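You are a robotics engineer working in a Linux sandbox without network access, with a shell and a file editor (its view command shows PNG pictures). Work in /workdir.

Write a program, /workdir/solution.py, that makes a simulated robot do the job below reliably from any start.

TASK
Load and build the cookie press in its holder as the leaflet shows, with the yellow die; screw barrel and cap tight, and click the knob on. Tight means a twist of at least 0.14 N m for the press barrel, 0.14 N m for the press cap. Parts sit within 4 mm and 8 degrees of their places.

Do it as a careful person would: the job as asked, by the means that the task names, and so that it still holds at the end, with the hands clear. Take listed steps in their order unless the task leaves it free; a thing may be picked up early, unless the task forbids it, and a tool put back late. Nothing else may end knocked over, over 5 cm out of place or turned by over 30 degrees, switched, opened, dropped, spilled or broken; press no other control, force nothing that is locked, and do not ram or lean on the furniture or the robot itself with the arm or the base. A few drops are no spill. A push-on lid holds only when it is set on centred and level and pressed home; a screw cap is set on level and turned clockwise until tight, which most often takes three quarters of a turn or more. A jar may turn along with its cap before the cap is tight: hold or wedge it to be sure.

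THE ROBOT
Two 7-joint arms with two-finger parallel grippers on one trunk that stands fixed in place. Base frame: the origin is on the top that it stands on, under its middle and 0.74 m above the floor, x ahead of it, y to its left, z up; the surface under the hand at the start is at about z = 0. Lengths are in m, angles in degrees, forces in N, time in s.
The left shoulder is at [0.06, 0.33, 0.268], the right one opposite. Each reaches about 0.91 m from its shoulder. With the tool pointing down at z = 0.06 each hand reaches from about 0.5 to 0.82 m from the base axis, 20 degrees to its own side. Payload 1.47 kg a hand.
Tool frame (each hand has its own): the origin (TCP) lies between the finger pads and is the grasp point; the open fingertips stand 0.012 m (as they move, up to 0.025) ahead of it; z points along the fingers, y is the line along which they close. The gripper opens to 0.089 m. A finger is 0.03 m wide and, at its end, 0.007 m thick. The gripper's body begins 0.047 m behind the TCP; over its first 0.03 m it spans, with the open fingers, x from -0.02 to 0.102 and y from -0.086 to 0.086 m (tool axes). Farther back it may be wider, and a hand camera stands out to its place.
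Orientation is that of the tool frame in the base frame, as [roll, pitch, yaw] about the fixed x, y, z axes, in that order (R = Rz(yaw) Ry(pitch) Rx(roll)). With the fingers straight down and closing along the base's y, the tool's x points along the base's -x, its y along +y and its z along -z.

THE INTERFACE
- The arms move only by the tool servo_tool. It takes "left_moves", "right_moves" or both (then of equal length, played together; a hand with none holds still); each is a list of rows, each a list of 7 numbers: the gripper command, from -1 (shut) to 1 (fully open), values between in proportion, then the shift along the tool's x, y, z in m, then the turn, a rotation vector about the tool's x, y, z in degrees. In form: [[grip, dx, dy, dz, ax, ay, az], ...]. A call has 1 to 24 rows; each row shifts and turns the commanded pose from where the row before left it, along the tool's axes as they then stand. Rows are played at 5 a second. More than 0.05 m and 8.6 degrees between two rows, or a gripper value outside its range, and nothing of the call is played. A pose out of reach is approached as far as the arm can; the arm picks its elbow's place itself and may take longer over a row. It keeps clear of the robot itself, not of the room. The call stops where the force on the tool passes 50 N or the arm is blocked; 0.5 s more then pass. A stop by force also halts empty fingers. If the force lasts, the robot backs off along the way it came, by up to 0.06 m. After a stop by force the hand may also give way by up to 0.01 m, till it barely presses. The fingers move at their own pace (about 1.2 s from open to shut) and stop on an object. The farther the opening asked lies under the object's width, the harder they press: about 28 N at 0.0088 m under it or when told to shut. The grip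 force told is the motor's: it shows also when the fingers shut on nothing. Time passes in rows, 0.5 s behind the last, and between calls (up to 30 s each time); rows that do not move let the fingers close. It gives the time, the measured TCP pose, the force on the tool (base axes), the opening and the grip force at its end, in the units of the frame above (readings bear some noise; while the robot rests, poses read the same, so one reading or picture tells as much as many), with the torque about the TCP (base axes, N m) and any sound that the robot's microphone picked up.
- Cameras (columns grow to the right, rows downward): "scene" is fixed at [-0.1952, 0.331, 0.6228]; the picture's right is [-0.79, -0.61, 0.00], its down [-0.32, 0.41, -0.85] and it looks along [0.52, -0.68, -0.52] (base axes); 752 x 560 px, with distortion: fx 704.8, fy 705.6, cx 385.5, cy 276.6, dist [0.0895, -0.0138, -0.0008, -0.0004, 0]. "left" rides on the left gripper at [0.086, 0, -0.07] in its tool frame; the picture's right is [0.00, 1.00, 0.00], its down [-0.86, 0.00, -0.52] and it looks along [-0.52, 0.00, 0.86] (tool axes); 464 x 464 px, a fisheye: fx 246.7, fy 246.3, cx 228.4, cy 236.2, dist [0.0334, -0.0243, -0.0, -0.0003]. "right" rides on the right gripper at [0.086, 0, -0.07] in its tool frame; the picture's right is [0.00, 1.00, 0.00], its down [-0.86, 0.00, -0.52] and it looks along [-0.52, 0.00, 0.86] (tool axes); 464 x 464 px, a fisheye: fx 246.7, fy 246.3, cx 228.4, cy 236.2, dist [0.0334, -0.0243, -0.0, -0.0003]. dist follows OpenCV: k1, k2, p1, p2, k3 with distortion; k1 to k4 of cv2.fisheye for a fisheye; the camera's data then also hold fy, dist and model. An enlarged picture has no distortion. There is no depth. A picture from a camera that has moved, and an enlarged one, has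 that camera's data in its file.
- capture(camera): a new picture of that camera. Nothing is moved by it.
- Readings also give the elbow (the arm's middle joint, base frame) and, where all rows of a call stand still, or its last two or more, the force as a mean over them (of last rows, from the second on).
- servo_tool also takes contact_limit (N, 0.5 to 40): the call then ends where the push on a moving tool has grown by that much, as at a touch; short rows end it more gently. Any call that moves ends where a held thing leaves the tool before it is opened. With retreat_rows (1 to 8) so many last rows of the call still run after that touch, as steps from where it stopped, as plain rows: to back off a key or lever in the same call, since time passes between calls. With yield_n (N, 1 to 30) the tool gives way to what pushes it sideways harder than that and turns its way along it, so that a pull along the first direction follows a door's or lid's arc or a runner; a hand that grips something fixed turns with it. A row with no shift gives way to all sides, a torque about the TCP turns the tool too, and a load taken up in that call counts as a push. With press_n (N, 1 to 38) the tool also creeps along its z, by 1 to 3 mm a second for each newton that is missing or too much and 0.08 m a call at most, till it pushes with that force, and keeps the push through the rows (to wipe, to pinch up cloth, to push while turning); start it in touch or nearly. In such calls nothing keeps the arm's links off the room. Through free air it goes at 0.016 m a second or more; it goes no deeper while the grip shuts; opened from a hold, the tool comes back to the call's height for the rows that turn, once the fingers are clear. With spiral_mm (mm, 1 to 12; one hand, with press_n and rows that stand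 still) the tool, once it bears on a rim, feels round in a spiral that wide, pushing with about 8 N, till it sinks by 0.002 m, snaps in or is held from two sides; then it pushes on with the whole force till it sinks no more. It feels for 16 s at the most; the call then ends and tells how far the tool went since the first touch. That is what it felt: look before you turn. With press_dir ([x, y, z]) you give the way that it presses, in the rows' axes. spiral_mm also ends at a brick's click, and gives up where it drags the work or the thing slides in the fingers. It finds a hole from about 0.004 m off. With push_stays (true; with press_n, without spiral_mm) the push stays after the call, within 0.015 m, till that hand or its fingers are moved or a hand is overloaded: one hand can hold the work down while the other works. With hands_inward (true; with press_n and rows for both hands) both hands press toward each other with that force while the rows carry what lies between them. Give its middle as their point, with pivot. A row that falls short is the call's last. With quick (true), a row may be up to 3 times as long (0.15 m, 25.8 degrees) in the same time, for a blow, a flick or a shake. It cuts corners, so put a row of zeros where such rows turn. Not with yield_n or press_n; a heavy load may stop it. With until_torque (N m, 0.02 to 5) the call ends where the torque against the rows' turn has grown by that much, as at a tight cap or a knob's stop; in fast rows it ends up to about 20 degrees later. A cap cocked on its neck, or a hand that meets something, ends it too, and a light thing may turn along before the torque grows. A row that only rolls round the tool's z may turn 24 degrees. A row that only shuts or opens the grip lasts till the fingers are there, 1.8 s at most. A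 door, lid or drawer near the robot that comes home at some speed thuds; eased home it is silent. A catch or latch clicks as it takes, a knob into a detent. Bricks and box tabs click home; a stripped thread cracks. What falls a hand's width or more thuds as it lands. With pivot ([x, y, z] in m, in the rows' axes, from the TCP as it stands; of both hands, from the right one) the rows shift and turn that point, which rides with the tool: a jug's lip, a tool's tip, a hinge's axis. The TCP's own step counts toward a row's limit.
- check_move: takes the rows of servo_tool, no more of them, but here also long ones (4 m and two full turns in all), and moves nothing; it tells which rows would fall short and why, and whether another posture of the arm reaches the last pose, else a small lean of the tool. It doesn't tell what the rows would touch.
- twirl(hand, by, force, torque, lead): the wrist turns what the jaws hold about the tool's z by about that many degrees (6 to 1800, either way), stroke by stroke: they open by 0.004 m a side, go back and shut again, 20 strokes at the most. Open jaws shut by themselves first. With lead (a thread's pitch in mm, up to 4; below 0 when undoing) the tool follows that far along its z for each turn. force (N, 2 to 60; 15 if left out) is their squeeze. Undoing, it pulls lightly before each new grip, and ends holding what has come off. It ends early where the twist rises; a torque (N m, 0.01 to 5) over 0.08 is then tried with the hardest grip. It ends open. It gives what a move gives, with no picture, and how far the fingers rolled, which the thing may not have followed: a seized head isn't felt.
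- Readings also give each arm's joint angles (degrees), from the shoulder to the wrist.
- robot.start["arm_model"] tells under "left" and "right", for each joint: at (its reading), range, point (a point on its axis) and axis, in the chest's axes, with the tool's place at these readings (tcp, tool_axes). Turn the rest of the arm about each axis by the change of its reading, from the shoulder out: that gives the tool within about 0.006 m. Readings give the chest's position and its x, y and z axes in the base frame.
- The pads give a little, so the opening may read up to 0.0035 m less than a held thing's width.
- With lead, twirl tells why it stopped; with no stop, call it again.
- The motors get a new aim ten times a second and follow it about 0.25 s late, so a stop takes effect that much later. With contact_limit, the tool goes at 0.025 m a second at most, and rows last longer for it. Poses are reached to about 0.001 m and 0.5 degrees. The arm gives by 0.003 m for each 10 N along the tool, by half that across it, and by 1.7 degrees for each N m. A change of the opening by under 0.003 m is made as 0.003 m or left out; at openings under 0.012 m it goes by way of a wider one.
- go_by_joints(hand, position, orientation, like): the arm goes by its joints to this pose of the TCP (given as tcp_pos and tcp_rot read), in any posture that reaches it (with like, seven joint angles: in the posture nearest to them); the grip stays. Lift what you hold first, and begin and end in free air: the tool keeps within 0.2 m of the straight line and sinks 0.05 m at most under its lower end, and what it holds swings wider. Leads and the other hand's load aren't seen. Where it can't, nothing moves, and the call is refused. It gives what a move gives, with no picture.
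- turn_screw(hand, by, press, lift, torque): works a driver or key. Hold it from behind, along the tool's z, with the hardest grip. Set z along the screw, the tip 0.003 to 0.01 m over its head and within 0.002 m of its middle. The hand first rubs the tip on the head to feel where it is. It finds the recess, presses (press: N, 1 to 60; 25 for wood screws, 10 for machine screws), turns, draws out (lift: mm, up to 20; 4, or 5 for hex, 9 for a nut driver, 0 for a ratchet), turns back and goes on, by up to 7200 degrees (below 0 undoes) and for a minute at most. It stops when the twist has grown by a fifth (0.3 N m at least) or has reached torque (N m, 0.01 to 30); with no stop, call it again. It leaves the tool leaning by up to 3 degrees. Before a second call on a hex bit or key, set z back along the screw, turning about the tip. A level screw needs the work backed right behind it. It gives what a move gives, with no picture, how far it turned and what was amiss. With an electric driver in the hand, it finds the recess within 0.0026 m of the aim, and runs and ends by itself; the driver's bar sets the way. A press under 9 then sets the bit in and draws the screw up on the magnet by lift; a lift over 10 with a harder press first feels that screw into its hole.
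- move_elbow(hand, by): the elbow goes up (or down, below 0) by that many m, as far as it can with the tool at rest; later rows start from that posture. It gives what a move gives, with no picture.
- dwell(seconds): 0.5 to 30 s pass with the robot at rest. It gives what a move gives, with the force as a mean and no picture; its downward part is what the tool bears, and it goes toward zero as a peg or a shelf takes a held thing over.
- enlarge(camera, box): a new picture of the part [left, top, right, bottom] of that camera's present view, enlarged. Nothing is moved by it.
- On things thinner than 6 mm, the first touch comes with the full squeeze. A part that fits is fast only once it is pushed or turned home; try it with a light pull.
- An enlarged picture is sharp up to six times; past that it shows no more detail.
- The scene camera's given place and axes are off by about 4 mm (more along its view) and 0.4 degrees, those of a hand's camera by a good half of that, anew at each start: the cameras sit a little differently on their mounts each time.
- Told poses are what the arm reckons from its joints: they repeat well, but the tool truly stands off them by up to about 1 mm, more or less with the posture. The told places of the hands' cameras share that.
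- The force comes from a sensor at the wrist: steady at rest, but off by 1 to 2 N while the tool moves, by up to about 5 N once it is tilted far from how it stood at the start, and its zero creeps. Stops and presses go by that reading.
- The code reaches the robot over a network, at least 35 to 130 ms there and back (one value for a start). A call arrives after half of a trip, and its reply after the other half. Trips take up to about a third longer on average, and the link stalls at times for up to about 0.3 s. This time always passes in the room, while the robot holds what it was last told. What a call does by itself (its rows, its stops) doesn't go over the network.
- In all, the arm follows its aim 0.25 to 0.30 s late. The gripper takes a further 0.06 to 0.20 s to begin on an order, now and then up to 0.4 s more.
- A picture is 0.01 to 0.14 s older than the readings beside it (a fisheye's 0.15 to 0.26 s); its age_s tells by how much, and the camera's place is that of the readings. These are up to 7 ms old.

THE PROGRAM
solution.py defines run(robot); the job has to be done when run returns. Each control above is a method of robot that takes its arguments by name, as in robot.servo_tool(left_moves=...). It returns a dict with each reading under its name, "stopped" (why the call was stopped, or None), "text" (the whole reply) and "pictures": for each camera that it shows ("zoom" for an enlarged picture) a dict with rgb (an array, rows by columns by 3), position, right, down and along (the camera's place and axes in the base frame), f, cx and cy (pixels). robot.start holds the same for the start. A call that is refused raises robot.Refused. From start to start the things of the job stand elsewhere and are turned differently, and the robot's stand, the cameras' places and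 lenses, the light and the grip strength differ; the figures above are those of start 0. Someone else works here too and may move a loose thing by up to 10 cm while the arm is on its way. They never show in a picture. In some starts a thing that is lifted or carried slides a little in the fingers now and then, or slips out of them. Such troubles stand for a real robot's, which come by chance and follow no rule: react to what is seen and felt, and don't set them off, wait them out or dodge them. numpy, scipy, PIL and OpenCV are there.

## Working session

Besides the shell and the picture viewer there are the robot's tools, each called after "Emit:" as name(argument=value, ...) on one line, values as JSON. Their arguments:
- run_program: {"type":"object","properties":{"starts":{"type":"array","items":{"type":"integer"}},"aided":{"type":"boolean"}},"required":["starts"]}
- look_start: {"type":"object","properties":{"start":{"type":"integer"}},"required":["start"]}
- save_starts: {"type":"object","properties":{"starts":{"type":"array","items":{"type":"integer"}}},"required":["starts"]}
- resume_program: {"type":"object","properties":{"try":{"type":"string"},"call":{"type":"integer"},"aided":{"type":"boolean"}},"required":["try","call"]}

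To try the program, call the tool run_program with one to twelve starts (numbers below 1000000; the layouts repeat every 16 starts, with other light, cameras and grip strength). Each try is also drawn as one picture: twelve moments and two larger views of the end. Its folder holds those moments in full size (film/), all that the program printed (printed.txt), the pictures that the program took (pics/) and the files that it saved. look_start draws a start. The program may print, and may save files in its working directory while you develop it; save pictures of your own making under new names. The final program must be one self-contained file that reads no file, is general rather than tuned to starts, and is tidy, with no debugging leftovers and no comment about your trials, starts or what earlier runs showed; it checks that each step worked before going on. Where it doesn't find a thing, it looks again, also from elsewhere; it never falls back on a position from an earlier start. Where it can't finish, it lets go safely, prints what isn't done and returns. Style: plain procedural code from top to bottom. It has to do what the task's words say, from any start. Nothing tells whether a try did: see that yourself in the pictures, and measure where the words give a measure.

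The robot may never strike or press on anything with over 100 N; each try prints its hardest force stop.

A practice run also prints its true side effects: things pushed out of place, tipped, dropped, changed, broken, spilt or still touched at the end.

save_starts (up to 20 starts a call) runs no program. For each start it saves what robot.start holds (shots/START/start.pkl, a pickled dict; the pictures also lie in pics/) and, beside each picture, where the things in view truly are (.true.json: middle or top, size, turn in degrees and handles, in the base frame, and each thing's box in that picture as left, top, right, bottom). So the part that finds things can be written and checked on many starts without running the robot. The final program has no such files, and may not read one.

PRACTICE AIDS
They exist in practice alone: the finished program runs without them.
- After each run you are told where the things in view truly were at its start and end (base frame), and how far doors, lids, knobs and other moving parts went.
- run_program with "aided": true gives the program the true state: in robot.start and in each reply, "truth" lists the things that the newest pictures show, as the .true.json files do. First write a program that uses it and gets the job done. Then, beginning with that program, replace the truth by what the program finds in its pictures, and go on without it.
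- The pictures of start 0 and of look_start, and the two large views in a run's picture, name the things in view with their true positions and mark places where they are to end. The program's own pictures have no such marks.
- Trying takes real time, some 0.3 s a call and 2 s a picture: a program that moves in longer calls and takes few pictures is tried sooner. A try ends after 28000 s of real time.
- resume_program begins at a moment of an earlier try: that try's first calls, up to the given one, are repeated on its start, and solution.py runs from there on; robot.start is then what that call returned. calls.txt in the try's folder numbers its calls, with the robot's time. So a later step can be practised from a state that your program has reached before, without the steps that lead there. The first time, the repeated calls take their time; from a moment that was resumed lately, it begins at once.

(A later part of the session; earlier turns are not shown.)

View /workdir/v/a.png

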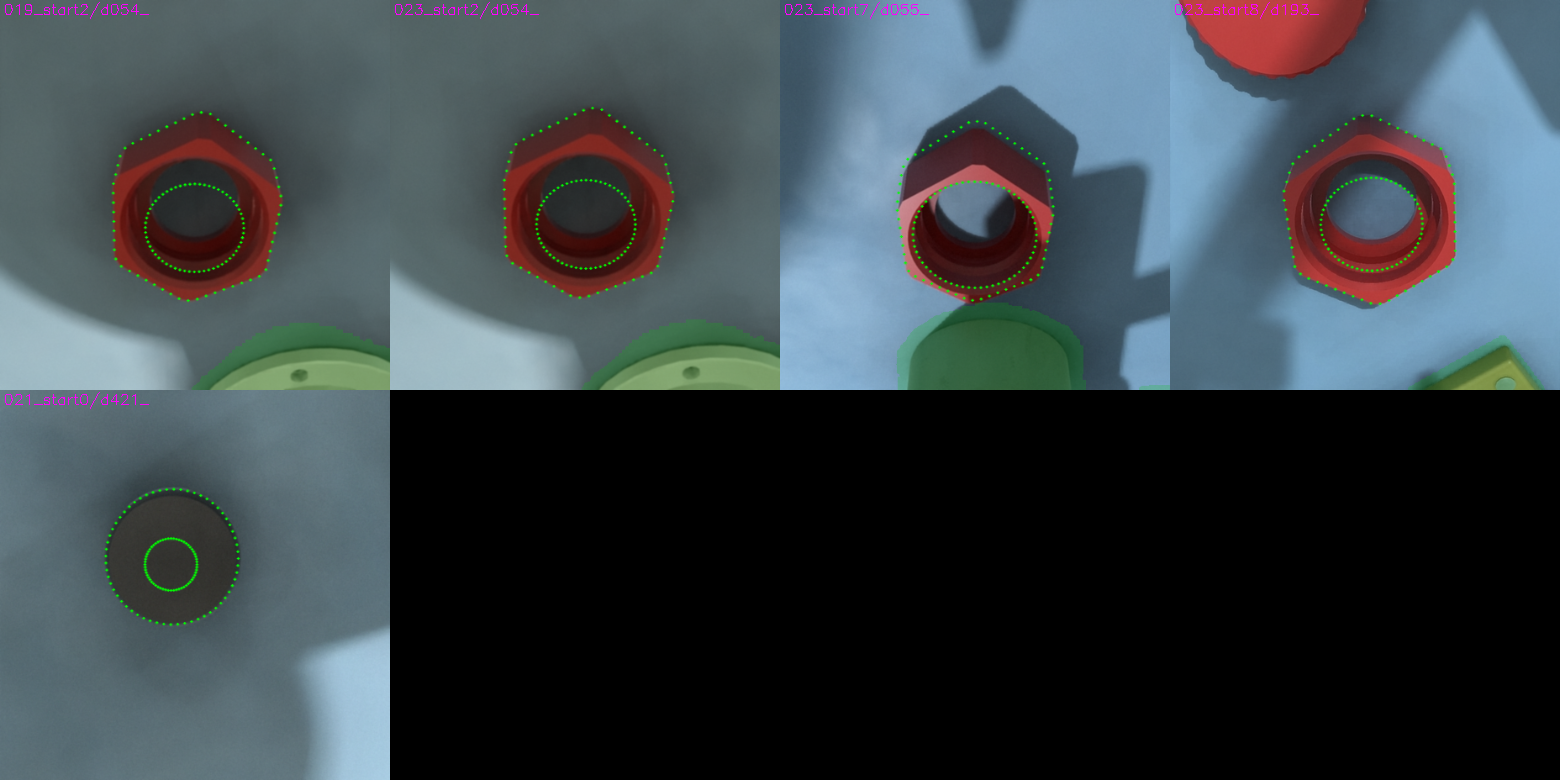

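```bash
cd /workdir && wc -l src/*.py && cat src/a_head.py src/b_arm.py
```

```text
   62 src/a_head.py
  185 src/b_arm.py
  125 src/c_move.py
  131 src/d_see.py
  115 src/e_fit.py
  226 src/f_find.py
  221 src/g_plan.py
  281 src/h_hold.py
  442 src/i_build.py
  112 src/z_debug.py
 1900 total
"""Loads and builds the cookie press in its holder.

The parts are found in the hand cameras' pictures and fitted in the leaflet's order. One hand, the
builder, fits them all from straight above. A part that it can't take that way (it lies on its side,
or stands too near the wall or the robot) is first set upright on a free spot.
Lengths are in m, angles in degrees, forces in N.
"""
import cv2
import numpy as np
from scipy import ndimage
from scipy.optimize import least_squares
from scipy.spatial.transform import Rotation

HANDS = ("right", "left")
OTHER = {"left": "right", "right": "left"}
PARKED = {"left": [0, -30, 0, 130, 0, 80, 0], "right": [120, 10, -120, 55, 0, 110, 0]}
SWIVELS = (0, -25, 25, -50, 50, -80, 80)
UP = np.array([0.0, 0.0, 1.0])
FULL_OPENING = 0.089
LEAFLET_WIDTH = 0.42
FOLDED = np.array([0.0, 0.0, 0.0, 180.0, 0.0, 0.0, 0.0])

# The arm's links as capsules (link, from, to, radius), measured from its foot in the posture FOLDED.
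LINKS = [
    (0, (0, 0, 0.0), (0, 0, 0.15), 0.052),
    (1, (0, 0, 0.19), (0, 0, 0.267), 0.052),
    (2, (0, 0.075, 0.267), (0, 0.075, 0.37), 0.052),
    (2, (0, 0.035, 0.395), (0, 0, 0.42), 0.05),
    (3, (0, 0, 0.46), (0.01, 0.03, 0.51), 0.05),
    (3, (0.03, 0.025, 0.54), (0.0525, 0.015, 0.56), 0.052),
    (4, (0.0525, -0.08, 0.56), (0.12, -0.06, 0.49), 0.055),
    (4, (0.13, -0.01, 0.46), (0.13, 0, 0.39), 0.047),
    (5, (0.13, -0.02, 0.35), (0.13, -0.055, 0.30), 0.036),
    (5, (0.13, -0.058, 0.26), (0.13, -0.06, 0.2185), 0.04),
    (6, (0.13, 0, 0.2185), (0.206, 0, 0.215), 0.044),
    (6, (0.17, 0, 0.19), (0.206, 0, 0.15), 0.042),
]
# The mast between the arms as balls (x, y, z, radius).
MAST = [(0, 0, 0.02, 0.055), (0, 0, 0.065, 0.045), (0.035, 0, 0.11, 0.04), (-0.06, 0, 0.11, 0.045)] + [
    (0, 0, z, 0.03) for z in np.arange(0.11, 0.9, 0.04)]

# What the program knows so far: the robot, its last readings and the things on the table.
S = {}


def turn(axis, degrees):
    """Rotation matrix (or a stack of them) about a unit axis."""
    return Rotation.from_rotvec(np.radians(np.asarray(degrees, float))[..., None] * np.asarray(axis, float)).as_matrix()


def unit(vector):
    return vector / np.linalg.norm(vector, axis=-1, keepdims=True)


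def angle_between(a, b):
    return np.degrees(np.arccos(np.clip(np.sum(unit(a) * unit(b), axis=-1), -1, 1)))


def tool_axes(yaw, lean=0.0):
    """The tool pointing down with its camera toward yaw; a lean above 0 lowers the camera."""
    return turn(UP, yaw) @ turn([0, 1, 0], lean) @ np.diag([1.0, -1.0, -1.0])


# ---------------------------------------------------------------- the arms' geometry

def link_frames(points, axes, change):
    """How each link is turned and shifted by a change of the joint angles (one change a row)."""
    R = np.tile(np.eye(3), (len(change), 1, 1))
    t = np.zeros((len(change), 3))
    frames = [(R, t)]
    for i in range(7):
        pivot = R @ points[i] + t
        R = R @ turn(axes[i], change[:, i])
        t = pivot - R @ points[i]
        frames.append((R, t))
    return frames


def learn_arm(hand):
    """Restates the robot's arm model in the posture FOLDED and covers the links with balls."""
    start = S["robot"].start
    model = start["arm_model"][hand]
    points = np.array(model["point"]) + start["chest position"]
    axes = unit(np.array(model["axis"]))
    frames = [(R[0], t[0]) for R, t in link_frames(points, axes, (FOLDED - model["at"])[None])]
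    R, t = frames[7]
    arm = {"points": np.array([Ri @ p + ti for (Ri, ti), p in zip(frames, points)]),
           "axes": np.array([Ri @ a for (Ri, _), a in zip(frames, axes)]),
           "tcp": R @ (np.array(model["tcp"]) + start["chest position"]) + t,
           "tool": R @ Rotation.from_matrix(np.array(model["tool_axes"]).T).as_matrix()}
    # The joints keep off their stops, and neither the elbow nor the wrist is stretched straight.
    arm["low"], arm["high"] = (np.array(model["range"]) + np.c_[[8, 8, 8, 42, 8, 8, 5], [-8, -8, -8, -3, -8, -8, -5]]).T
    arm["low"][5] = 10
    arm["foot"] = arm["points"][0] * [1, 1, 0]
    balls = []
    for link, a, b, radius in LINKS:
        count = int(np.linalg.norm(np.subtract(a, b)) / 0.045) + 2
        balls += [(link, *(arm["foot"] + p), radius) for p in np.linspace(a, b, count)]
    arm["balls"] = np.array(balls)
    return arm


def forward(hand, q):
    """TCP places, tool axes and link frames for a stack of postures."""
    arm = S["arm"][hand]
    frames = link_frames(arm["points"], arm["axes"], np.atleast_2d(q) - FOLDED)
    R, t = frames[7]
    return R @ arm["tcp"] + t, R @ arm["tool"], frames


def inverse(hand, p, R, q, joints=range(7), rounds=10):
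    """Postures near q that reach the poses (p, R) by the given joints, and which of them are sound."""
    arm, joints, q = S["arm"][hand], list(joints), np.array(q, float)
    for _ in range(rounds):
        tcp, tool, frames = forward(hand, q)
        error = np.c_[p - tcp, 0.3 * Rotation.from_matrix(R @ tool.transpose(0, 2, 1)).as_rotvec()]
        axes = np.stack([frames[i][0] @ arm["axes"][i] for i in joints], 1)
        points = np.stack([frames[i][0] @ arm["points"][i] + frames[i][1] for i in joints], 1)
        J = np.concatenate([np.cross(axes, tcp[:, None] - points), 0.3 * axes], 2)
        step = (J @ np.linalg.solve(J.transpose(0, 2, 1) @ J + 2e-5 * np.eye(6), error[..., None]))[..., 0]
        q[:, joints] += np.degrees(step / np.maximum(1, np.abs(step).max(1, keepdims=True) / 0.5))
    q[:, 6] = (q[:, 6] + 180) % 360 - 180
    return q, (np.linalg.norm(error, axis=1) < 0.001) & np.all((q > arm["low"]) & (q < arm["high"]), axis=1)


def postures(hand, p, R, swivels=SWIVELS):
    """Postures with the elbow up or swung aside for each pose: (index of the pose, posture)."""
    arm = S["arm"][hand]
    index = np.repeat(np.arange(len(R)), len(swivels))
    p, R = np.broadcast_to(p, (len(R), 3))[index], R[index]
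    wrist = p - 0.25 * R[:, :, 2] - arm["foot"]
    bearing = np.degrees(np.arctan2(wrist[:, 1], wrist[:, 0]))
    roll = (bearing - np.degrees(np.arctan2(R[:, 0, 1], -R[:, 1, 1])) + 180) % 360 - 180
    sense = np.sign(arm["axes"][0, 2])
    q = np.tile([0.0, 0, 0, 135, 0, 45, 0], (len(index), 1))
    q[:, 2] = np.tile(swivels, len(index) // len(swivels))
    q[:, 0], q[:, 6] = sense * bearing - q[:, 2], sense * roll
    q, sound = inverse(hand, p, R, q, joints=(0, 1, 3, 4, 5, 6), rounds=14)
    return index[sound], q[sound]


def tip_reach(opening):
    """How far the fingertips stand ahead of the TCP: they swing on links of 55 mm."""
    return np.sqrt(0.055 ** 2 - (opening / 2 - 0.009) ** 2) - 0.030


def hand_balls(opening):
    """The gripper as balls (x, y, z, radius) in the tool frame; the first 18 are the fingers' ends."""
    tip, y = tip_reach(opening), opening / 2
    sides = (-1, 1)
    balls = [(x, s * (y + r - 0.0005), tip - back, r) for s in sides for x in (-0.0115, 0, 0.0115)
             for back, r in ((0.0035, 0.004), (0.012, 0.0045), (0.023, 0.0055))]
    for s in sides:
        balls += [(x, s * (y + 0.008), tip - 0.036, 0.009) for x in (-0.008, 0.008)]
        balls += [(0, s * (y + 0.017), tip - 0.048, 0.013), (0, s * (y + 0.026), tip - 0.062, 0.015),
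                  (0, s * 0.033, -0.068, 0.021), (0, s * 0.026, -0.097, 0.03), (0, s * 0.042, -0.14, 0.014),
                  (-0.037, s * 0.01, -0.11, 0.02)]
    balls += [(0, 0, -0.068, 0.022), (0, 0, -0.13, 0.04), (0.086, 0, -0.074, 0.022), (0.058, 0, -0.097, 0.012)]
    return np.array(balls)


def arm_balls(hand, frames):
    balls = S["arm"][hand]["balls"]
    links = balls[:, 0].astype(int)
    centres = np.stack([frames[k][0] @ p + frames[k][1] for k, p in zip(links, balls[:, 1:4])], 1)
    return centres, balls[:, 4], links


def robot_balls(hand, q, opening=FULL_OPENING):
    """An arm and its gripper in one posture, as balls in the base frame."""
    tcp, tool, frames = forward(hand, q)
    centres, radii, _ = arm_balls(hand, frames)
    gripper = hand_balls(opening)
    return np.r_[np.c_[centres[0], radii], np.c_[gripper[:, :3] @ tool[0].T + tcp[0], gripper[:, 3]]]


def berth(hand, q, opening=FULL_OPENING):
    """The room round an arm that the other arm has to keep out of."""
    return robot_balls(hand, q, opening) + [0, 0, 0, 0.023]


def gap_to_balls(centres, radii, others, other_radii):
    square = (np.sum(centres ** 2, -1)[..., None] + np.sum(others ** 2, -1)[..., None, :]
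              - 2 * centres @ np.swapaxes(others, -1, -2))
    return (np.sqrt(np.maximum(square, 0)) - radii[:, None] - other_radii).min(axis=(1, 2))


def gap_to_room(centres, radii):
    """Least distance from the balls to the walls and the leaflets, each bounded by planes."""
    gap = np.full(len(centres), 1.0)
    for planes in S["walls"] + S["leaflets"]:
        gap = np.minimum(gap, ((centres @ planes[:, :3].T - planes[:, 3]).max(2) - radii).min(1))
    return gap


def gap_to_posts(centres, radii, posts):
    """Least distance from the balls to upright cylinders (x, y, radius, height)."""
    gap = np.full(len(centres), 1.0)
    for x, y, radius, height in posts:
        aside = np.hypot(centres[..., 0] - x, centres[..., 1] - y) - radius
        above = centres[..., 2] - height
        outside = np.hypot(np.maximum(aside, 0), np.maximum(above, 0)) + np.minimum(np.maximum(aside, above), 0)
        gap = np.minimum(gap, (outside - radii).min(1))
    return gap


def clearances(hand, q, balls, posts, other, floor=0.0):
    """Room to spare, a row for each kind of obstacle and a column for each posture; below 0 is too close.

    balls are the gripper and its load, posts the things on the table, other the other arm's balls.
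    """
    tcp, tool, frames = forward(hand, q)
    centres, radii, links = arm_balls(hand, frames)
    gripper = np.einsum("nij,kj->nki", tool, balls[:, :3]) + tcp[:, None]
    end = np.concatenate([centres[:, links >= 5], gripper[:, 18:]], 1)
    end_radii = np.r_[radii[links >= 5], balls[18:, 3]]
    moving = np.concatenate([centres[:, links >= 2], gripper], 1)
    moving_radii = np.r_[radii[links >= 2], balls[:, 3]]
    mast = np.array(MAST)
    gaps = [gap_to_room(centres[:, links >= 2], radii[links >= 2]) - 0.015,
            gap_to_room(gripper, balls[:, 3]) - 0.005,
            gap_to_posts(gripper, balls[:, 3], posts) - 0.002,
            gap_to_posts(centres[:, links >= 4], radii[links >= 4], posts) - 0.015,
            (centres[:, links >= 4, 2] - radii[links >= 4]).min(1) - 0.03,
            gap_to_balls(end, end_radii, centres[:, links <= 2], radii[links <= 2]) - 0.008,
            gap_to_balls(gripper[:, :18], balls[:18, 3], centres[:, links == 0], radii[links == 0]) - 0.012,
            gap_to_balls(moving, moving_radii, mast[:, :3], mast[:, 3]) - 0.008,
            gap_to_balls(moving, moving_radii, other[:, :3], other[:, 3]) - 0.012]
    if floor:
        gaps.append((gripper[..., 2] - balls[:, 3]).min(1) - floor)
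    else:
        body = len(hand_balls(0.0))
        gaps.append((gripper[:, 18:body, 2] - balls[18:body, 3]).min(1) - 0.005)
    return np.array(gaps)


def clearance(hand, q, *scene):
    return clearances(hand, q, *scene).min(0)


def wedge(middle, back, width):
    """A leaflet on its stand, as planes (normal, offset), from the middle of its front edge."""
    side = np.cross(UP, back)
    face = -0.892 * back + 0.452 * UP
    return np.array([[*face, face @ middle], [*UP, 0.268], [*side, side @ middle + width / 2],
                     [*-side, -side @ middle + width / 2], [*back, back @ middle + 0.2]])
```

```bash
cd /workdir && cat src/c_move.py src/d_see.py
```

```text
# ---------------------------------------------------------------- moving

def call(control, **arguments):
    """Calls one of the robot's controls and keeps its readings."""
    reply = getattr(S["robot"], control)(**arguments)
    if "left_tcp_pos" in reply:
        S["now"] = reply
    return reply


def tool_pose(hand):
    angles = S["now"][hand + "_tcp_rot"]
    return np.array(S["now"][hand + "_tcp_pos"]), Rotation.from_euler("xyz", angles, degrees=True).as_matrix()


def posture(hand):
    return np.array(S["now"][hand + "_joint angles"])


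def opening(hand):
    return S["now"][hand + "_width"]


def play(hand, steps, **options):
    """Plays steps (shift, turn) with the present grip; returns why it was stopped, or None."""
    rows = [[S["grip"][hand]] + [float(x) for x in step] for step in steps]
    for first in range(0, len(rows), 24):
        reply = call("servo_tool", **{hand + "_moves": rows[first:first + 24]}, **options)
        if reply["stopped"]:
            return reply["stopped"]
    return None


def set_grip(hand, width, rows=1):
    S["grip"][hand] = float(np.clip(2 * width / FULL_OPENING - 1, -1, 1))
    play(hand, np.zeros((rows, 6)))


def straight_steps(hand, p, R, pace):
    p0, R0 = tool_pose(hand)
    swing = Rotation.from_matrix(R0.T @ R).as_rotvec(degrees=True)
    count = int(max(np.linalg.norm(p - p0) / pace, np.linalg.norm(swing) / 8)) + 1
    axes = R0 @ Rotation.from_rotvec(np.arange(count)[:, None] * swing / count, degrees=True).as_matrix()
    return [np.r_[Ri.T @ (p - p0), swing] / count for Ri in axes]


def move(hand, p, R=None, pace=0.025, **options):
    """Moves the tool along a straight line; returns why it was stopped, or None."""
    return play(hand, straight_steps(hand, p, tool_pose(hand)[1] if R is None else R, pace), **options)


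def align(hand, p, R):
    """Moves the tool to a near pose and takes out what error is left; tells whether it is there."""
    for _ in range(4):
        p0, R0 = tool_pose(hand)
        if np.linalg.norm(p - p0) < 0.0003 and Rotation.from_matrix(R0.T @ R).magnitude() < 0.005:
            break
        if move(hand, p, R):
            break
    return np.linalg.norm(p - tool_pose(hand)[0]) < 0.002


def is_clear(hand, corners, scene, need):
    """Which of some routes, given by their corner postures (route, corner, joint), keep the room needed."""
    share = np.linspace(0, 1, 26)[1:, None]
    q = corners[:, :-1, None] * (1 - share) + corners[:, 1:, None] * share
    return np.all(clearances(hand, q.reshape(-1, 7), *scene) >= need, axis=0).reshape(len(corners), -1).all(1)


def find_route(hand, goal, balls, posts, direct):
    """Corner postures of a clear way through joint space that keeps the hand up, or None."""
    start = posture(hand)
    tcp, tool, _ = forward(hand, [start, goal])
    lowest = (np.einsum("nj,kj->nk", tool[:, 2], balls[:, :3]) + tcp[:, 2:] - balls[:, 3]).min()
    scene = balls, posts, other_arm(hand), max(min(S["headroom"], lowest - 0.006), 0.001)
    need = np.minimum(0.003, clearances(hand, [start, goal], *scene).min(1, keepdims=True) - 0.001)
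    if direct and is_clear(hand, np.array([[start, goal]]), scene, need)[0]:
        return [goal]
    for shares, spread in (([0.5], 8), ([0.5], 18), ([0.1, 0.9], 12), ([0.5], 30), ([0.1, 0.9], 22), ([0.2, 0.8], 35)):
        vias = start + np.array(shares)[:, None] * (goal - start)
        vias = vias + S["random"].normal(size=(400, len(shares), 7)) * spread * [1, 1, 1, 1, 1, 1, 2.5]
        vias = np.clip(vias, S["arm"][hand]["low"], S["arm"][hand]["high"])
        vias = vias[clearance(hand, vias.reshape(-1, 7), *scene).reshape(400, -1).min(1) > 0.01][:60]
        if len(vias):
            routes = np.concatenate([np.tile(start, (len(vias), 1, 1)), vias, np.tile(goal, (len(vias), 1, 1))], 1)
            length = np.linalg.norm(np.diff(routes, axis=1) * [1, 1, 1, 1, 1, 1, 0.4], axis=2).sum(1)
            length[~is_clear(hand, routes, scene, need)] = np.inf
            if np.isfinite(length.min()):
                return list(routes[np.argmin(length), 1:])
    return None


def other_arm(hand):
    """The other arm as it stands now."""
    return berth(OTHER[hand], posture(OTHER[hand]), opening(OTHER[hand]))


def follow(hand, route):
    """Takes the arm along a route in short legs; returns why it was stopped, or None."""
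    for corner in route:
        start = posture(hand)
        count = int(np.max(np.abs(corner - start) / [35, 35, 35, 35, 45, 45, 170])) + 1
        for q in np.linspace(start, corner, count + 1)[1:]:
            tcp, tool, _ = forward(hand, q)
            angles = Rotation.from_matrix(tool[0]).as_euler("xyz", degrees=True)
            reply = call("go_by_joints", hand=hand, position=tcp[0].tolist(), orientation=angles.tolist(), like=q.tolist())
            if reply["stopped"]:
                return reply["stopped"]
    return None


def travel(hand, goal, balls, posts):
    """Takes the arm to a posture through free air; tells whether it got there. If there is no way, plans shun that posture."""
    for direct in (True, False, False):
        route = find_route(hand, np.asarray(goal, float), balls, posts, direct)
        try:
            if route:
                return not follow(hand, route)
        except S["robot"].Refused:
            debug('REFUSED', hand, np.round(posture(hand)), np.round(goal))  # DEBUG
            continue
    debug('NO WAY', hand, np.round(posture(hand)), np.round(goal))  # DEBUG
    S["shunned"][hand].append(goal)
    return False

# ---------------------------------------------------------------- pictures

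def corrected(picture, offset):
    """A picture's camera data with the mounting error (shift, turn; in its own axes) taken out."""
    axes = np.c_[picture["right"], picture["down"], picture["along"]]
    return dict(picture, eye=picture["position"] + axes @ offset[:3],
                axes=axes @ Rotation.from_rotvec(offset[3:]).as_matrix())


def project(view, points):
    """Pixels (column, row) of points in the base frame."""
    x, y, z = np.moveaxis((points - view["eye"]) @ view["axes"], -1, 0)
    if view.get("model") == "fisheye":
        radius = np.maximum(np.hypot(x, y), 1e-9)
        angle = np.arctan2(radius, z)
        bent = np.minimum(angle, 1.3) ** 2
        scale = angle * (1 + sum(k * bent ** (i + 1) for i, k in enumerate(view["dist"]))) / radius
    else:
        scale = 1 / np.maximum(z, 1e-3)
    return np.stack([view["cx"] + view["f"] * x * scale, view["cy"] + view.get("fy", view["f"]) * y * scale], -1)


def sample(image, pixels):
    pixels = np.clip(pixels, -9, 9999).astype(np.float32)
    return cv2.remap(image, pixels[..., 0], pixels[..., 1], cv2.INTER_LINEAR)


def sight_lines(view):
    """The lines of sight of every fourth pixel, in the base frame."""
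    ticks = np.arange(1.5, len(view["rgb"]), 4)
    x, y = np.meshgrid((ticks - view["cx"]) / view["f"], (ticks - view["cy"]) / view["f"])
    radius = np.hypot(x, y)
    depth = radius / np.tan(radius) if view.get("model") == "fisheye" else np.ones_like(x)
    return unit(np.stack([x, y, depth], -1)) @ view["axes"].T


def unhidden(view, balls):
    """1 where a picture's line of sight passes all the balls, 0 where it doesn't or is black."""
    rays = sight_lines(view)
    away = balls[:, :3] - view["eye"]
    distance = np.linalg.norm(away, axis=1)
    outside = distance > balls[:, 3] + 0.005
    hit = rays @ away[outside].T > np.sqrt(distance[outside] ** 2 - balls[outside, 3] ** 2)
    clear = ~ndimage.binary_dilation(hit.any(2) | (rays @ view["axes"][:, 2] < np.cos(1.04)))
    return cv2.resize(clear.astype(np.float32), view["rgb"].shape[1::-1], interpolation=cv2.INTER_NEAREST)


def hand_view(hand, picture):
    """A hand camera's picture with its true place, and a mask of what the robot and the press leave clear."""
    view = corrected(picture, S["offset"][hand])
    balls = [robot_balls(h, posture(h), opening(h)) + [0, 0, 0, 0.004] for h in HANDS] + [np.array(MAST)]
    return dict(view, hand=hand, clear=unhidden(view, np.concatenate(balls)))


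def wide_view(hand):
    return hand_view(hand, call("capture", camera=hand)["pictures"][hand])


def close_view(hand, point, radius):
    """An enlarged picture of the ball round a point, or None where the camera doesn't see it."""
    p, R = tool_pose(hand)
    view = dict(S["lens"][hand], eye=p + R @ S["lens"][hand]["eye"], axes=R @ S["lens"][hand]["axes"])
    half = radius / np.linalg.norm(point - view["eye"]) * view["f"]
    middle = project(view, point)
    if np.linalg.norm(middle - [view["cx"], view["cy"]]) > 210:
        return None
    box = np.clip(np.r_[middle - half, middle + half], 0, len(view["rgb"])).astype(int).tolist()
    return hand_view(hand, call("enlarge", camera=hand, box=box)["pictures"]["zoom"])


def learn_lens(hand):
    """A hand camera's lens, with its place and axes in the tool frame."""
    p, R = tool_pose(hand)
    view = corrected(S["robot"].start["pictures"][hand], np.zeros(6))
    return dict(view, eye=R.T @ (view["eye"] - p), axes=R.T @ view["axes"])


def warmth(view):
    """Log of red over blue: low on the blue table, in light and in shade, and higher on every part."""
    levels = np.log(cv2.GaussianBlur(view["rgb"].astype(np.float32), (0, 0), 0.8) + 8)
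    return levels[..., 0] - levels[..., 2]


# ---------------------------------------------------------------- the holder

SCREWS = np.array([[x, y, 0.013] for x in (-0.0329, 0.0329) for y in (-0.0438, 0.0438)])


def find_screws(view, holder):
    """Pixels of the holder's screw heads near where they are expected: [(which screw, pixel)]."""
    tone, found = warmth(view), []
    ticks = np.arange(-0.011, 0.011, 0.0002)
    patch = np.stack(np.meshgrid(ticks, ticks, [0.0], indexing="ij"), -1)[:, :, 0]
    away = np.linalg.norm(patch, axis=2)
    head, collar = away < 0.0035, (away > 0.0045) & (away < 0.006)
    template = (collar / collar.sum() - head / head.sum()).astype(np.float32)[20:-20, 20:-20]
    for k, screw in enumerate(SCREWS @ turn(UP, holder[2]).T + [*holder[:2], 0]):
        score = cv2.filter2D(sample(tone, project(view, screw + patch)), -1, template) * (away < 0.007)
        centre = screw + patch[np.unravel_index(np.argmax(score), score.shape)]
        pixels = project(view, centre + patch)
        levels = sample(tone, pixels)
        wood = np.median(levels[collar])
        grey = (levels < wood - 0.5 * (wood - np.percentile(levels[head], 80))) & (away < 0.0055)
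        inside = pixels[collar].min() > 0 and pixels[collar].max() < len(tone)
        if inside and score.max() > 0.4 and 0.85 < grey.sum() * 0.0002 ** 2 / (np.pi * 0.004 ** 2) < 1.12:
            found.append((k, project(view, centre + patch[grey].mean(0))))
    return found


def fit_holder(views, holder, offset=None):
    """The holder's (x, y, yaw) from its screws; with offset, also that mounting error of the camera."""
    seen = [(view, find_screws(view, holder)) for view in views]
    if sum(len(screws) for _, screws in seen) < (2 if offset is None else 8):
        return None

    def misfit(x):
        screws = SCREWS @ turn(UP, x[2]).T + [*x[:2], 0]
        errors = [] if offset is None else [x[3:6] * 60, x[6:] * 30]
        for view, found in seen:
            view = view if offset is None else corrected(view, x[3:])
            errors += [(project(view, screws[k]) - pixel) * np.linalg.norm(screws[k] - view["eye"]) / view["f"] * 1000
                       for k, pixel in found]
        return np.concatenate(errors)

    guess = np.r_[holder, [] if offset is None else offset]
    fit = least_squares(misfit, guess, x_scale=np.r_[0.001, 0.001, 1, np.full(len(guess) - 3, 0.001)],
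                        loss="soft_l1", f_scale=0.2)
    debug('holder fit', [len(s) for _, s in seen], np.round(fit.x * np.r_[1000, 1000, 1, np.full(len(guess) - 3, 1000)], 2), 'rms', np.std(fit.fun).round(3))  # DEBUG
    return fit.x if np.median(np.abs(fit.fun)) < 0.5 else None
```

```bash
cd /workdir && cat src/e_fit.py src/f_find.py
```

```text
# ---------------------------------------------------------------- fitting a part's outline

def solid(profile):
    """Points of a round body, from its (radius, height) profile."""
    around = turn(UP, np.arange(0, 360, 6.0))[:, :, 0]
    return np.concatenate([radius * around + height * UP for radius, height in profile])


def hexagon(apothem, corner, heights):
    """Points of a six-sided prism with cut corners; its flats face along y."""
    half = np.sqrt(corner ** 2 - apothem ** 2)
    return np.array([R @ [side * half, apothem, z] for R in turn(UP, np.arange(0, 360, 60.0))
                     for side in (-1, 1) for z in heights])


# Each part's convex body, standing on the origin.
BODY = {
    "holder": np.array([[x, y, z] for x in (-0.041, 0.041) for y in (-0.051, 0.051) for z in (0, 0.012)]),
    "ring": hexagon(0.027, 0.0301, (0.0005, 0.022)),
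    "die": solid([(0.0195, 0), (0.0203, 0.0008), (0.0203, 0.007), (0.0193, 0.008)]),
    "barrel": solid([(0.0215, 0), (0.0222, 0.003), (0.0222, 0.085), (0.0215, 0.088)]),
    "cocoa": solid([(0.0158, 0), (0.0175, 0.002), (0.0175, 0.026), (0.0158, 0.028)]),
    "vanilla": solid([(0.0158, 0), (0.0175, 0.002), (0.0175, 0.026), (0.0158, 0.028)]),
    "piston": solid([(0.017, 0), (0.0186, 0.0015), (0.0186, 0.008), (0.017, 0.0095)]),
    "cap": solid([(0.026, 0), (0.0272, 0.001), (0.0272, 0.0148), (0.026, 0.016)]),
    "knob": solid([(0.0113, 0), (0.016, 0.01), (0.016, 0.0218), (0.0148, 0.024)]),
}
ROD = solid([(0.005, 0.0095), (0.005, 0.068), (0.0033, 0.07)])
# The rims (radius, height) of the holes that can be seen through.
BORE = {"ring": [(0.0165, 0.003), (0.0225, 0.022)], "barrel": [(0.0195, 0), (0.0195, 0.088)]}
# The circles (radius, height) on the end faces that tell a part's top from its bottom.
FACES = {"ring": [(0.0165, 0), (0.0228, 0.022)], "cap": [(0.0228, 0), (0.0055, 0.016)], "knob": [(0.006, 0), (0.0148, 0.024)]}
LYING_TILT = {"piston": 102.7}


def convex_outline(view, points, count):
    """Points spread along a convex body's outline in a picture, with their pixels and outward normals."""
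    pixels = project(view, points)
    ring = cv2.convexHull(pixels.astype(np.float32), returnPoints=False)[:, 0]
    ring = np.r_[ring, ring[0]]
    edges = np.diff(pixels[ring], axis=0)
    length = np.r_[0, np.cumsum(np.linalg.norm(edges, axis=1))]
    at = (np.arange(count) + 0.5) / count * length[-1]
    k = np.searchsorted(length, at) - 1
    depth = (points[ring] - view["eye"]) @ view["axes"][:, 2]
    share = (at - length[k]) / (length[k + 1] - length[k])
    share = (share * depth[k] / (share * depth[k] + (1 - share) * depth[k + 1]))[:, None]
    spots = points[ring[k]] * (1 - share) + points[ring[k + 1]] * share
    return spots, project(view, spots), unit(edges[k])[:, ::-1] * [1, -1]


def outline(view, bodies):
    """The outline of a thing that is made of convex bodies: points, pixels and outward normals."""
    spots, pixels, normals = (np.concatenate(column) for column in zip(*(convex_outline(view, body, 120 // len(bodies)) for body in bodies)))
    return spots, pixels, normals


def edge_tensor(view):
    """The products (xx, xy, yy) of a picture's colour gradients; hue counts more than shading."""
    levels = cv2.GaussianBlur(np.log(view["rgb"].astype(np.float32) + 12), (0, 0), 1.6)
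    levels = levels - 0.55 * levels.mean(2, keepdims=True)
    down, right = np.gradient(levels, axis=(0, 1))
    tensor = np.stack([np.sum(a * b, 2) for a, b in ((right, right), (right, down), (down, down))], -1)
    return tensor / np.median(tensor[..., 0] + tensor[..., 2])


def edge_strength(view, pixels, normals):
    """How strong the edges are that run across the normals at these pixels, in units of the grain."""
    if "edges" not in view:
        view["edges"] = edge_tensor(view)
    xx, xy, yy = np.moveaxis(sample(view["edges"], pixels), -1, 0)
    across = np.maximum(xx * normals[..., 0] ** 2 + 2 * xy * normals[..., 0] * normals[..., 1] + yy * normals[..., 1] ** 2, 0)
    return np.maximum(np.sqrt(across) - 1.5 * np.sqrt(np.maximum(xx + yy - across, 0)), 0)


def fit_outline(view, bodies, pose, shifts, turns=(), reach=0.008):
    """Shifts and turns a thing along the given directions until its outline lies on edges of the picture.

    A coarse search over all places within reach comes first. Returns the pose and the share of the
    outline in view that meets an edge.
    """
    p, R = pose
    middle = (bodies[0].min(0) + bodies[0].max(0)) / 2
    count = len(shifts) + len(turns)
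    support = 0.0
    for span, searching in ((reach, True), (0.003, True), (0.001, False), (0.0007, False)):
        spots, pixels, normals = outline(view, [body @ R.T + p for body in bodies])
        centre = p + R @ middle
        scale = np.linalg.norm(project(view, centre + 0.001 * view["axes"][:, 0]) - project(view, centre)) / 0.001
        seen = sample(view["clear"], pixels[None])[0] > 0.9
        if seen.sum() < 20:
            return pose, 0.0
        spots, pixels, normals = spots[seen], pixels[seen], normals[seen]
        motions = [np.broadcast_to(d, spots.shape) for d in shifts] + [np.cross(a, spots - centre) / 0.03 for a in turns]
        flow = np.stack([project(view, spots + 1e-4 * m) - pixels for m in motions]) / 1e-4
        if searching:
            tries = np.stack(np.meshgrid(*[np.linspace(-span, span, 21)] * count), -1).reshape(-1, count)
            strength = edge_strength(view, pixels + np.tensordot(tries, flow, 1), normals)
            change = tries[np.argmax(np.mean(strength / (strength + 3), 1) - 4 * np.linalg.norm(tries, axis=1))]
        else:
            steps = np.arange(-int(span * scale) - 1, int(span * scale) + 1.1, 0.25)
            strength = edge_strength(view, pixels[:, None] + normals[:, None] * steps[:, None], normals[:, None])
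            best = np.argmax(strength, axis=1)
            miss, peak = steps[best] / scale, strength.max(1) * (best > 0) * (best < len(steps) - 1)
            J = np.sum(flow * normals, 2).T / scale
            change = np.zeros(count)
            for width in (0.001, 0.0005, 0.0004, 0.0003):
                weight = peak / (peak + 3) / (1 + ((miss - J @ change) / width) ** 2) ** 2
                change = np.linalg.solve((J.T * weight) @ J + 0.1 * np.eye(count), (J.T * weight) @ miss)
            support = np.mean((np.abs(miss - J @ change) < max(0.0005, 1 / scale)) & (peak > 2.5))
        spin = sum((c / 0.03 * np.asarray(a) for c, a in zip(change[len(shifts):], turns)), np.zeros(3))
        R = Rotation.from_rotvec(spin).as_matrix() @ R
        p = centre + change[:len(shifts)] @ np.array(shifts) - R @ middle
    return (p, R), support


# ---------------------------------------------------------------- finding things by colour and shape

COLOUR = {"holder": "wood", "ring": "red", "die": "yellow", "barrel": "grey", "cocoa": "brown",
          "vanilla": "cream", "piston": "light", "cap": "red", "knob": "dark"}
# Each colour's range of vividness and of hue.
HUES = {"red": (0.22, 9, -13, 14), "brown": (0.13, 0.52, 15, 52), "cream": (0.13, 0.55, 60, 100), "yellow": (0.4, 9, 70, 100)}
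CELL = 0.002
# The table as a map: a row for each x, a column for each y.
GRID = np.stack(np.meshgrid(np.arange(-0.08, 0.7, CELL), np.arange(-0.75, 0.5, CELL), [0.005], indexing="ij"), -1)[:, :, 0]


def log_colour(view):
    return np.log(cv2.GaussianBlur(view["rgb"].astype(np.float32), (0, 0), 0.7) + 8)


def table_colour(views):
    """The commonest colour on the table in front of the robot, as one camera shows it."""
    ahead = GRID[100:240:4, 170:420:4]
    levels = [sample(log_colour(view), project(view, ahead))[sample(view["clear"], project(view, ahead)) > 0.5]
              for view in views]
    return np.median(np.concatenate(levels), axis=0)


def mark_colours(view):
    """Adds a mask for each colour; hues are taken against the blue table, which evens out casts."""
    levels = log_colour(view) - S["table"][view["hand"]]
    redder, yellower = levels[..., 0] - levels[..., 1], levels[..., 1] - levels[..., 2]
    bright = levels.mean(2)
    vivid = np.hypot(redder - 0.18, yellower - 0.14)
    hue = np.degrees(np.arctan2(yellower - 0.14, redder - 0.18))
    table = (np.hypot(redder, yellower) < 0.12) & (bright > -0.8)
    grey = (vivid < 0.115) & ~table
    masks = {"table": table, "grey": grey, "light": grey * np.clip((bright + 0.75) / 0.45, 0, 1),
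             "dark": (grey | ((vivid < 0.25) & (bright < -0.8))) * np.clip((0.05 - bright) / 0.3, 0, 1),
             "wood": (vivid > 0.13) & (hue > 19) & (hue < 66)}
    view.update({colour: mask.astype(np.float32) for colour, mask in masks.items()})
    for colour, (least, most, first, last) in HUES.items():
        mask = ndimage.binary_opening((vivid > least) & (vivid < most) & (hue > first) & (hue < last)).astype(np.float32)
        view[colour] = np.maximum(mask, 0.5 * cv2.dilate(mask, np.ones((3, 3))) * ~table)
    return view


def votes(views, colour):
    """For each cell of the map, the share of the views of it that show a colour; NaN where none sees it."""
    hits, looks = 0.0, 0.0
    for view in views:
        if "cells" not in view:
            view["cells"] = project(view, GRID).astype(np.float32)
        clear = sample(view["clear"], view["cells"])
        hits, looks = hits + clear * sample(view[colour], view["cells"]), looks + clear
    return np.where(looks > 0.5, hits / np.maximum(looks, 0.5), np.nan)


def find_room(views):
    """Finds the wall on the right and the two leaflets, by where the blue table ends."""
    table = votes(views, "table")
    blue = ndimage.binary_opening(table > 0.5, iterations=4)
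    first = [np.argmax(row) for row in blue[115:265] if row.any()]
    walls = [np.array([[0, 1, 0, GRID[0, int(np.median(first)), 1]]])]
    edge = np.nan_to_num(ndimage.shift(table, (3, 0), order=0) - ndimage.shift(table, (-3, 0), order=0))
    edge = ndimage.uniform_filter1d(edge, 4, axis=0) - 0.3 * np.isfinite(table)
    rows, columns = np.meshgrid(np.arange(200, 350), np.arange(edge.shape[1]), indexing="ij")
    yaws, width = np.arange(-12.0, 13), int(LEAFLET_WIDTH / CELL)
    slants = rows - np.tan(np.radians(yaws))[:, None, None] * (columns - 300)
    scores = np.array([ndimage.uniform_filter1d(ndimage.map_coordinates(edge, [slant, columns], order=1),
                                                width, axis=1, mode="constant") for slant in slants])
    best = scores.max(axis=(0, 1))
    pairs = np.triu(best[:, None] + best + 1, width + 10)
    leaflets = []
    for j in np.unravel_index(np.argmax(pairs), pairs.shape):
        k, i = np.unravel_index(np.argmax(scores[..., j]), scores.shape[:2])
        middle = np.array([GRID[0, 0, 0] + slants[k, i, j] * CELL, GRID[0, j, 1], 0])
        if best[j] > 0.1:
            leaflets.append(wedge(middle, turn(UP, yaws[k])[:, 0], LEAFLET_WIDTH + 0.01))
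            walls.append(np.array([[-1, 0, 0, -middle[0] - 0.19]]))
    S["walls"], S["leaflets"] = walls, leaflets
    cells = GRID.reshape(-1, 1, 3)
    free = gap_to_room(cells, np.zeros(1)) > 0.004
    for planes in leaflets:
        free &= (cells[:, 0] @ planes[:, :3].T - planes[:, 3] - [0, 0, 0.08, 0.08, 0]).max(1) > 0
    for foot, radius in [(S["arm"][hand]["foot"], 0.068) for hand in HANDS] + [(np.zeros(3), 0.058)]:
        free &= np.linalg.norm(cells[:, 0] - foot, axis=1) > radius
    S["worktop"] = free.reshape(table.shape) & (GRID[..., 0] > -0.04)


def keep_to_worktop(view):
    """Masks the part of a picture that has anything but the worktop behind it."""
    rays = sight_lines(view)
    ground = view["eye"] - rays * view["eye"][2] / np.minimum(rays[..., 2:], -0.01)
    cells = ((ground - GRID[0, 0]) / CELL)[..., 1::-1]
    behind = sample(S["worktop"].astype(np.float32), cells)
    lines = np.linspace(ground, view["eye"], 12, axis=2).reshape(-1, 12, 3)
    behind *= gap_to_room(lines, np.zeros(12)).reshape(behind.shape) > 0.004
    view["clear"] = view["clear"] * (cv2.resize(behind, view["rgb"].shape[1::-1]) > 0.9)
    return view


def resting_attitudes(name):
    """The ways a thing can lie on the table, as its axes; the upright ones come first."""
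    turns = {"holder": np.arange(-90.0, 90, 6), "ring": np.arange(0.0, 60, 12)}.get(name, np.zeros(1))
    attitudes = list(turn(UP, turns))
    if name in ("ring", "cap", "knob"):
        attitudes += list(turn(UP, turns) @ turn([1, 0, 0], 180.0))
    if name not in ("holder", "die"):
        around = np.arange(0.0, 360 if name in ("ring", "cap", "knob", "piston") else 180, 15)
        attitudes += list(turn(UP, around) @ turn([1, 0, 0], LYING_TILT.get(name, 90.0)))
    return attitudes


def pieces(name):
    return [BODY[name], ROD] if name == "piston" else [BODY[name]]


def on_table(name, middle, R):
    """The pose of a thing with these axes that lies on the table with its middle over a place."""
    points = np.concatenate(pieces(name))
    centre = R @ (points.min(0) + points.max(0)) / 2
    return np.r_[middle[:2] - centre[:2], -(points @ R[2]).min()], R


def middle_of(name, pose):
    points = np.concatenate(pieces(name))
    return pose[0] + pose[1] @ (points.min(0) + points.max(0)) / 2


def turned_over(name, pose):
    """A thing in the same place, end for end."""
    return pose[0] + pose[1][:, 2] * BODY[name][:, 2].max(), pose[1] * [1, -1, -1]


def overlap(view, name, pose):
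    """How well a thing's silhouette covers its colour in a view, and the shift that would centre it."""
    p, R = pose
    hulls = [project(view, points @ R.T + p) for points in pieces(name)]
    low, high = hulls[0].min(0), hulls[0].max(0)
    pad = int(0.2 * (high - low).min()) + 2
    corner = np.floor(low).astype(int) - pad
    size = np.ceil(high).astype(int) + pad - corner
    if np.any(size > 900) or np.any(high < 0) or np.any(low > len(view["rgb"])):
        return None

    def filled(pixels):
        polygon = cv2.convexHull(np.round((pixels - corner) * 8).astype(np.int32))
        return cv2.fillConvexPoly(np.zeros(size[::-1], np.uint8), polygon, 255, cv2.LINE_AA, 3) / 255.0

    def cut(image):
        return cv2.warpAffine(image, np.c_[np.eye(2), -corner], tuple(size.tolist()), flags=cv2.INTER_NEAREST)

    shape, clear = filled(hulls[0]), cut(view["clear"])
    if np.sum(shape * clear) < 0.6 * shape.sum():
        return None
    colour = cut(view[COLOUR[name]]) * clear * cv2.dilate(shape, np.ones((2 * pad - 1, 2 * pad - 1)))
    if name in BORE:
        shape = shape - np.min([filled(project(view, solid([rim]) @ R.T + p)) for rim in BORE[name]], axis=0)
    shape = np.maximum(shape, 0) * clear
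    if colour.sum() < 0.1 * shape.sum():
        return 0.0, np.zeros(2)
    miss = np.subtract(ndimage.center_of_mass(colour), ndimage.center_of_mass(shape))[::-1]
    middle = middle_of(name, pose)
    slope = (project(view, middle + 0.001 * np.eye(3)[:2]) - project(view, middle)).T / 0.001
    score, shift = np.minimum(shape, colour).sum() / np.maximum(shape, colour).sum(), np.linalg.solve(slope, miss)
    if name == "die":
        star, face = (sample(view["rgb"], project(view, middle + np.r_[shift, 0] + solid([(radius, 0.004)]))[None]).mean()
                      for radius in (0.004, 0.016))
        score *= np.clip(3.5 * (1 - star / face), 0.5, 1)
    return score, shift


def match(views, name, pose):
    """Slides a thing over the table onto its colour; returns the overlap and the pose."""
    score = 0.0
    for _ in range(4):
        found = [result for result in (overlap(view, name, pose) for view in views) if result]
        weights = np.array([result[0] for result in found]) ** 2
        if weights.sum() < 0.01:
            return 0.0, pose
        score = np.mean([result[0] for result in found]) * min(1, (len(found) + 1) / len(views))
        pose = pose[0] + np.r_[weights @ [result[1] for result in found] / weights.sum(), 0], pose[1]
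    return score, pose


def is_there(views, name, pose):
    """Whether a thing is still in this pose, or at least not seen to be gone."""
    found = [result for result in (overlap(view, name, pose) for view in views) if result]
    good = [shift for score, shift in found if score > 0.4]
    return not found or (len(good) >= len(found) / 2 and np.linalg.norm(np.median(good, axis=0)) < 0.006)


def candidates(name, views):
    """For each patch of a thing's colour on the map, the pose that explains it best: [(overlap, pose)]."""
    patches = ndimage.binary_fill_holes(ndimage.binary_closing(votes(views, COLOUR[name]) > 0.4, iterations=2))
    labels, count = ndimage.label(ndimage.binary_opening(patches, iterations=1))
    size = np.ptp(BODY[name], axis=0)
    standing = 0.0 if name == "barrel" else 0.12
    found = []
    for label in range(1, count + 1):
        cells = GRID[labels == label]
        if not 0.25 * size[0] * size.min() < len(cells) * CELL ** 2 < 5 * size[0] * size.max():
            continue
        middle = cells.mean(0)
        steep = sorted((view for view in views if sample(view["clear"], project(view, middle[None, None]))[0, 0] > 0.5),
                       key=lambda view: np.linalg.norm(view["eye"] - middle))
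        tries = [match(steep[:2], name, on_table(name, middle, R)) for R in resting_attitudes(name)]
        tries.sort(key=lambda t: t[0] + standing * (t[1][1][2, 2] > 0.9), reverse=True)
        tries = [match(steep[:5], name, pose) for _, pose in tries[:2]]
        found.append(max(tries, key=lambda t: t[0] + standing * (t[1][1][2, 2] > 0.9)))
    return found


def find_things(names, views):
    """The poses of those named things that the views show; no two of them claim the same patch."""
    ranked = []
    for name in names:
        for score, pose in candidates(name, views):
            foreign = gap_to_posts(middle_of(name, pose)[None, None], np.zeros(1), S["foreign"])[0] < 0
            ranked.append((score - 0.2 * foreign, name, pose))
    ranked.sort(key=lambda t: -t[0])
    poses = {}
    for score, name, pose in ranked:
        taken = any(np.linalg.norm((middle_of(n, poses[n]) - middle_of(name, pose))[:2]) < 0.028 for n in poses)
        if score > 0.45 and name not in poses and not taken:
            poses[name] = pose
    S['ranked'] = ranked  # DEBUG
    return poses
```

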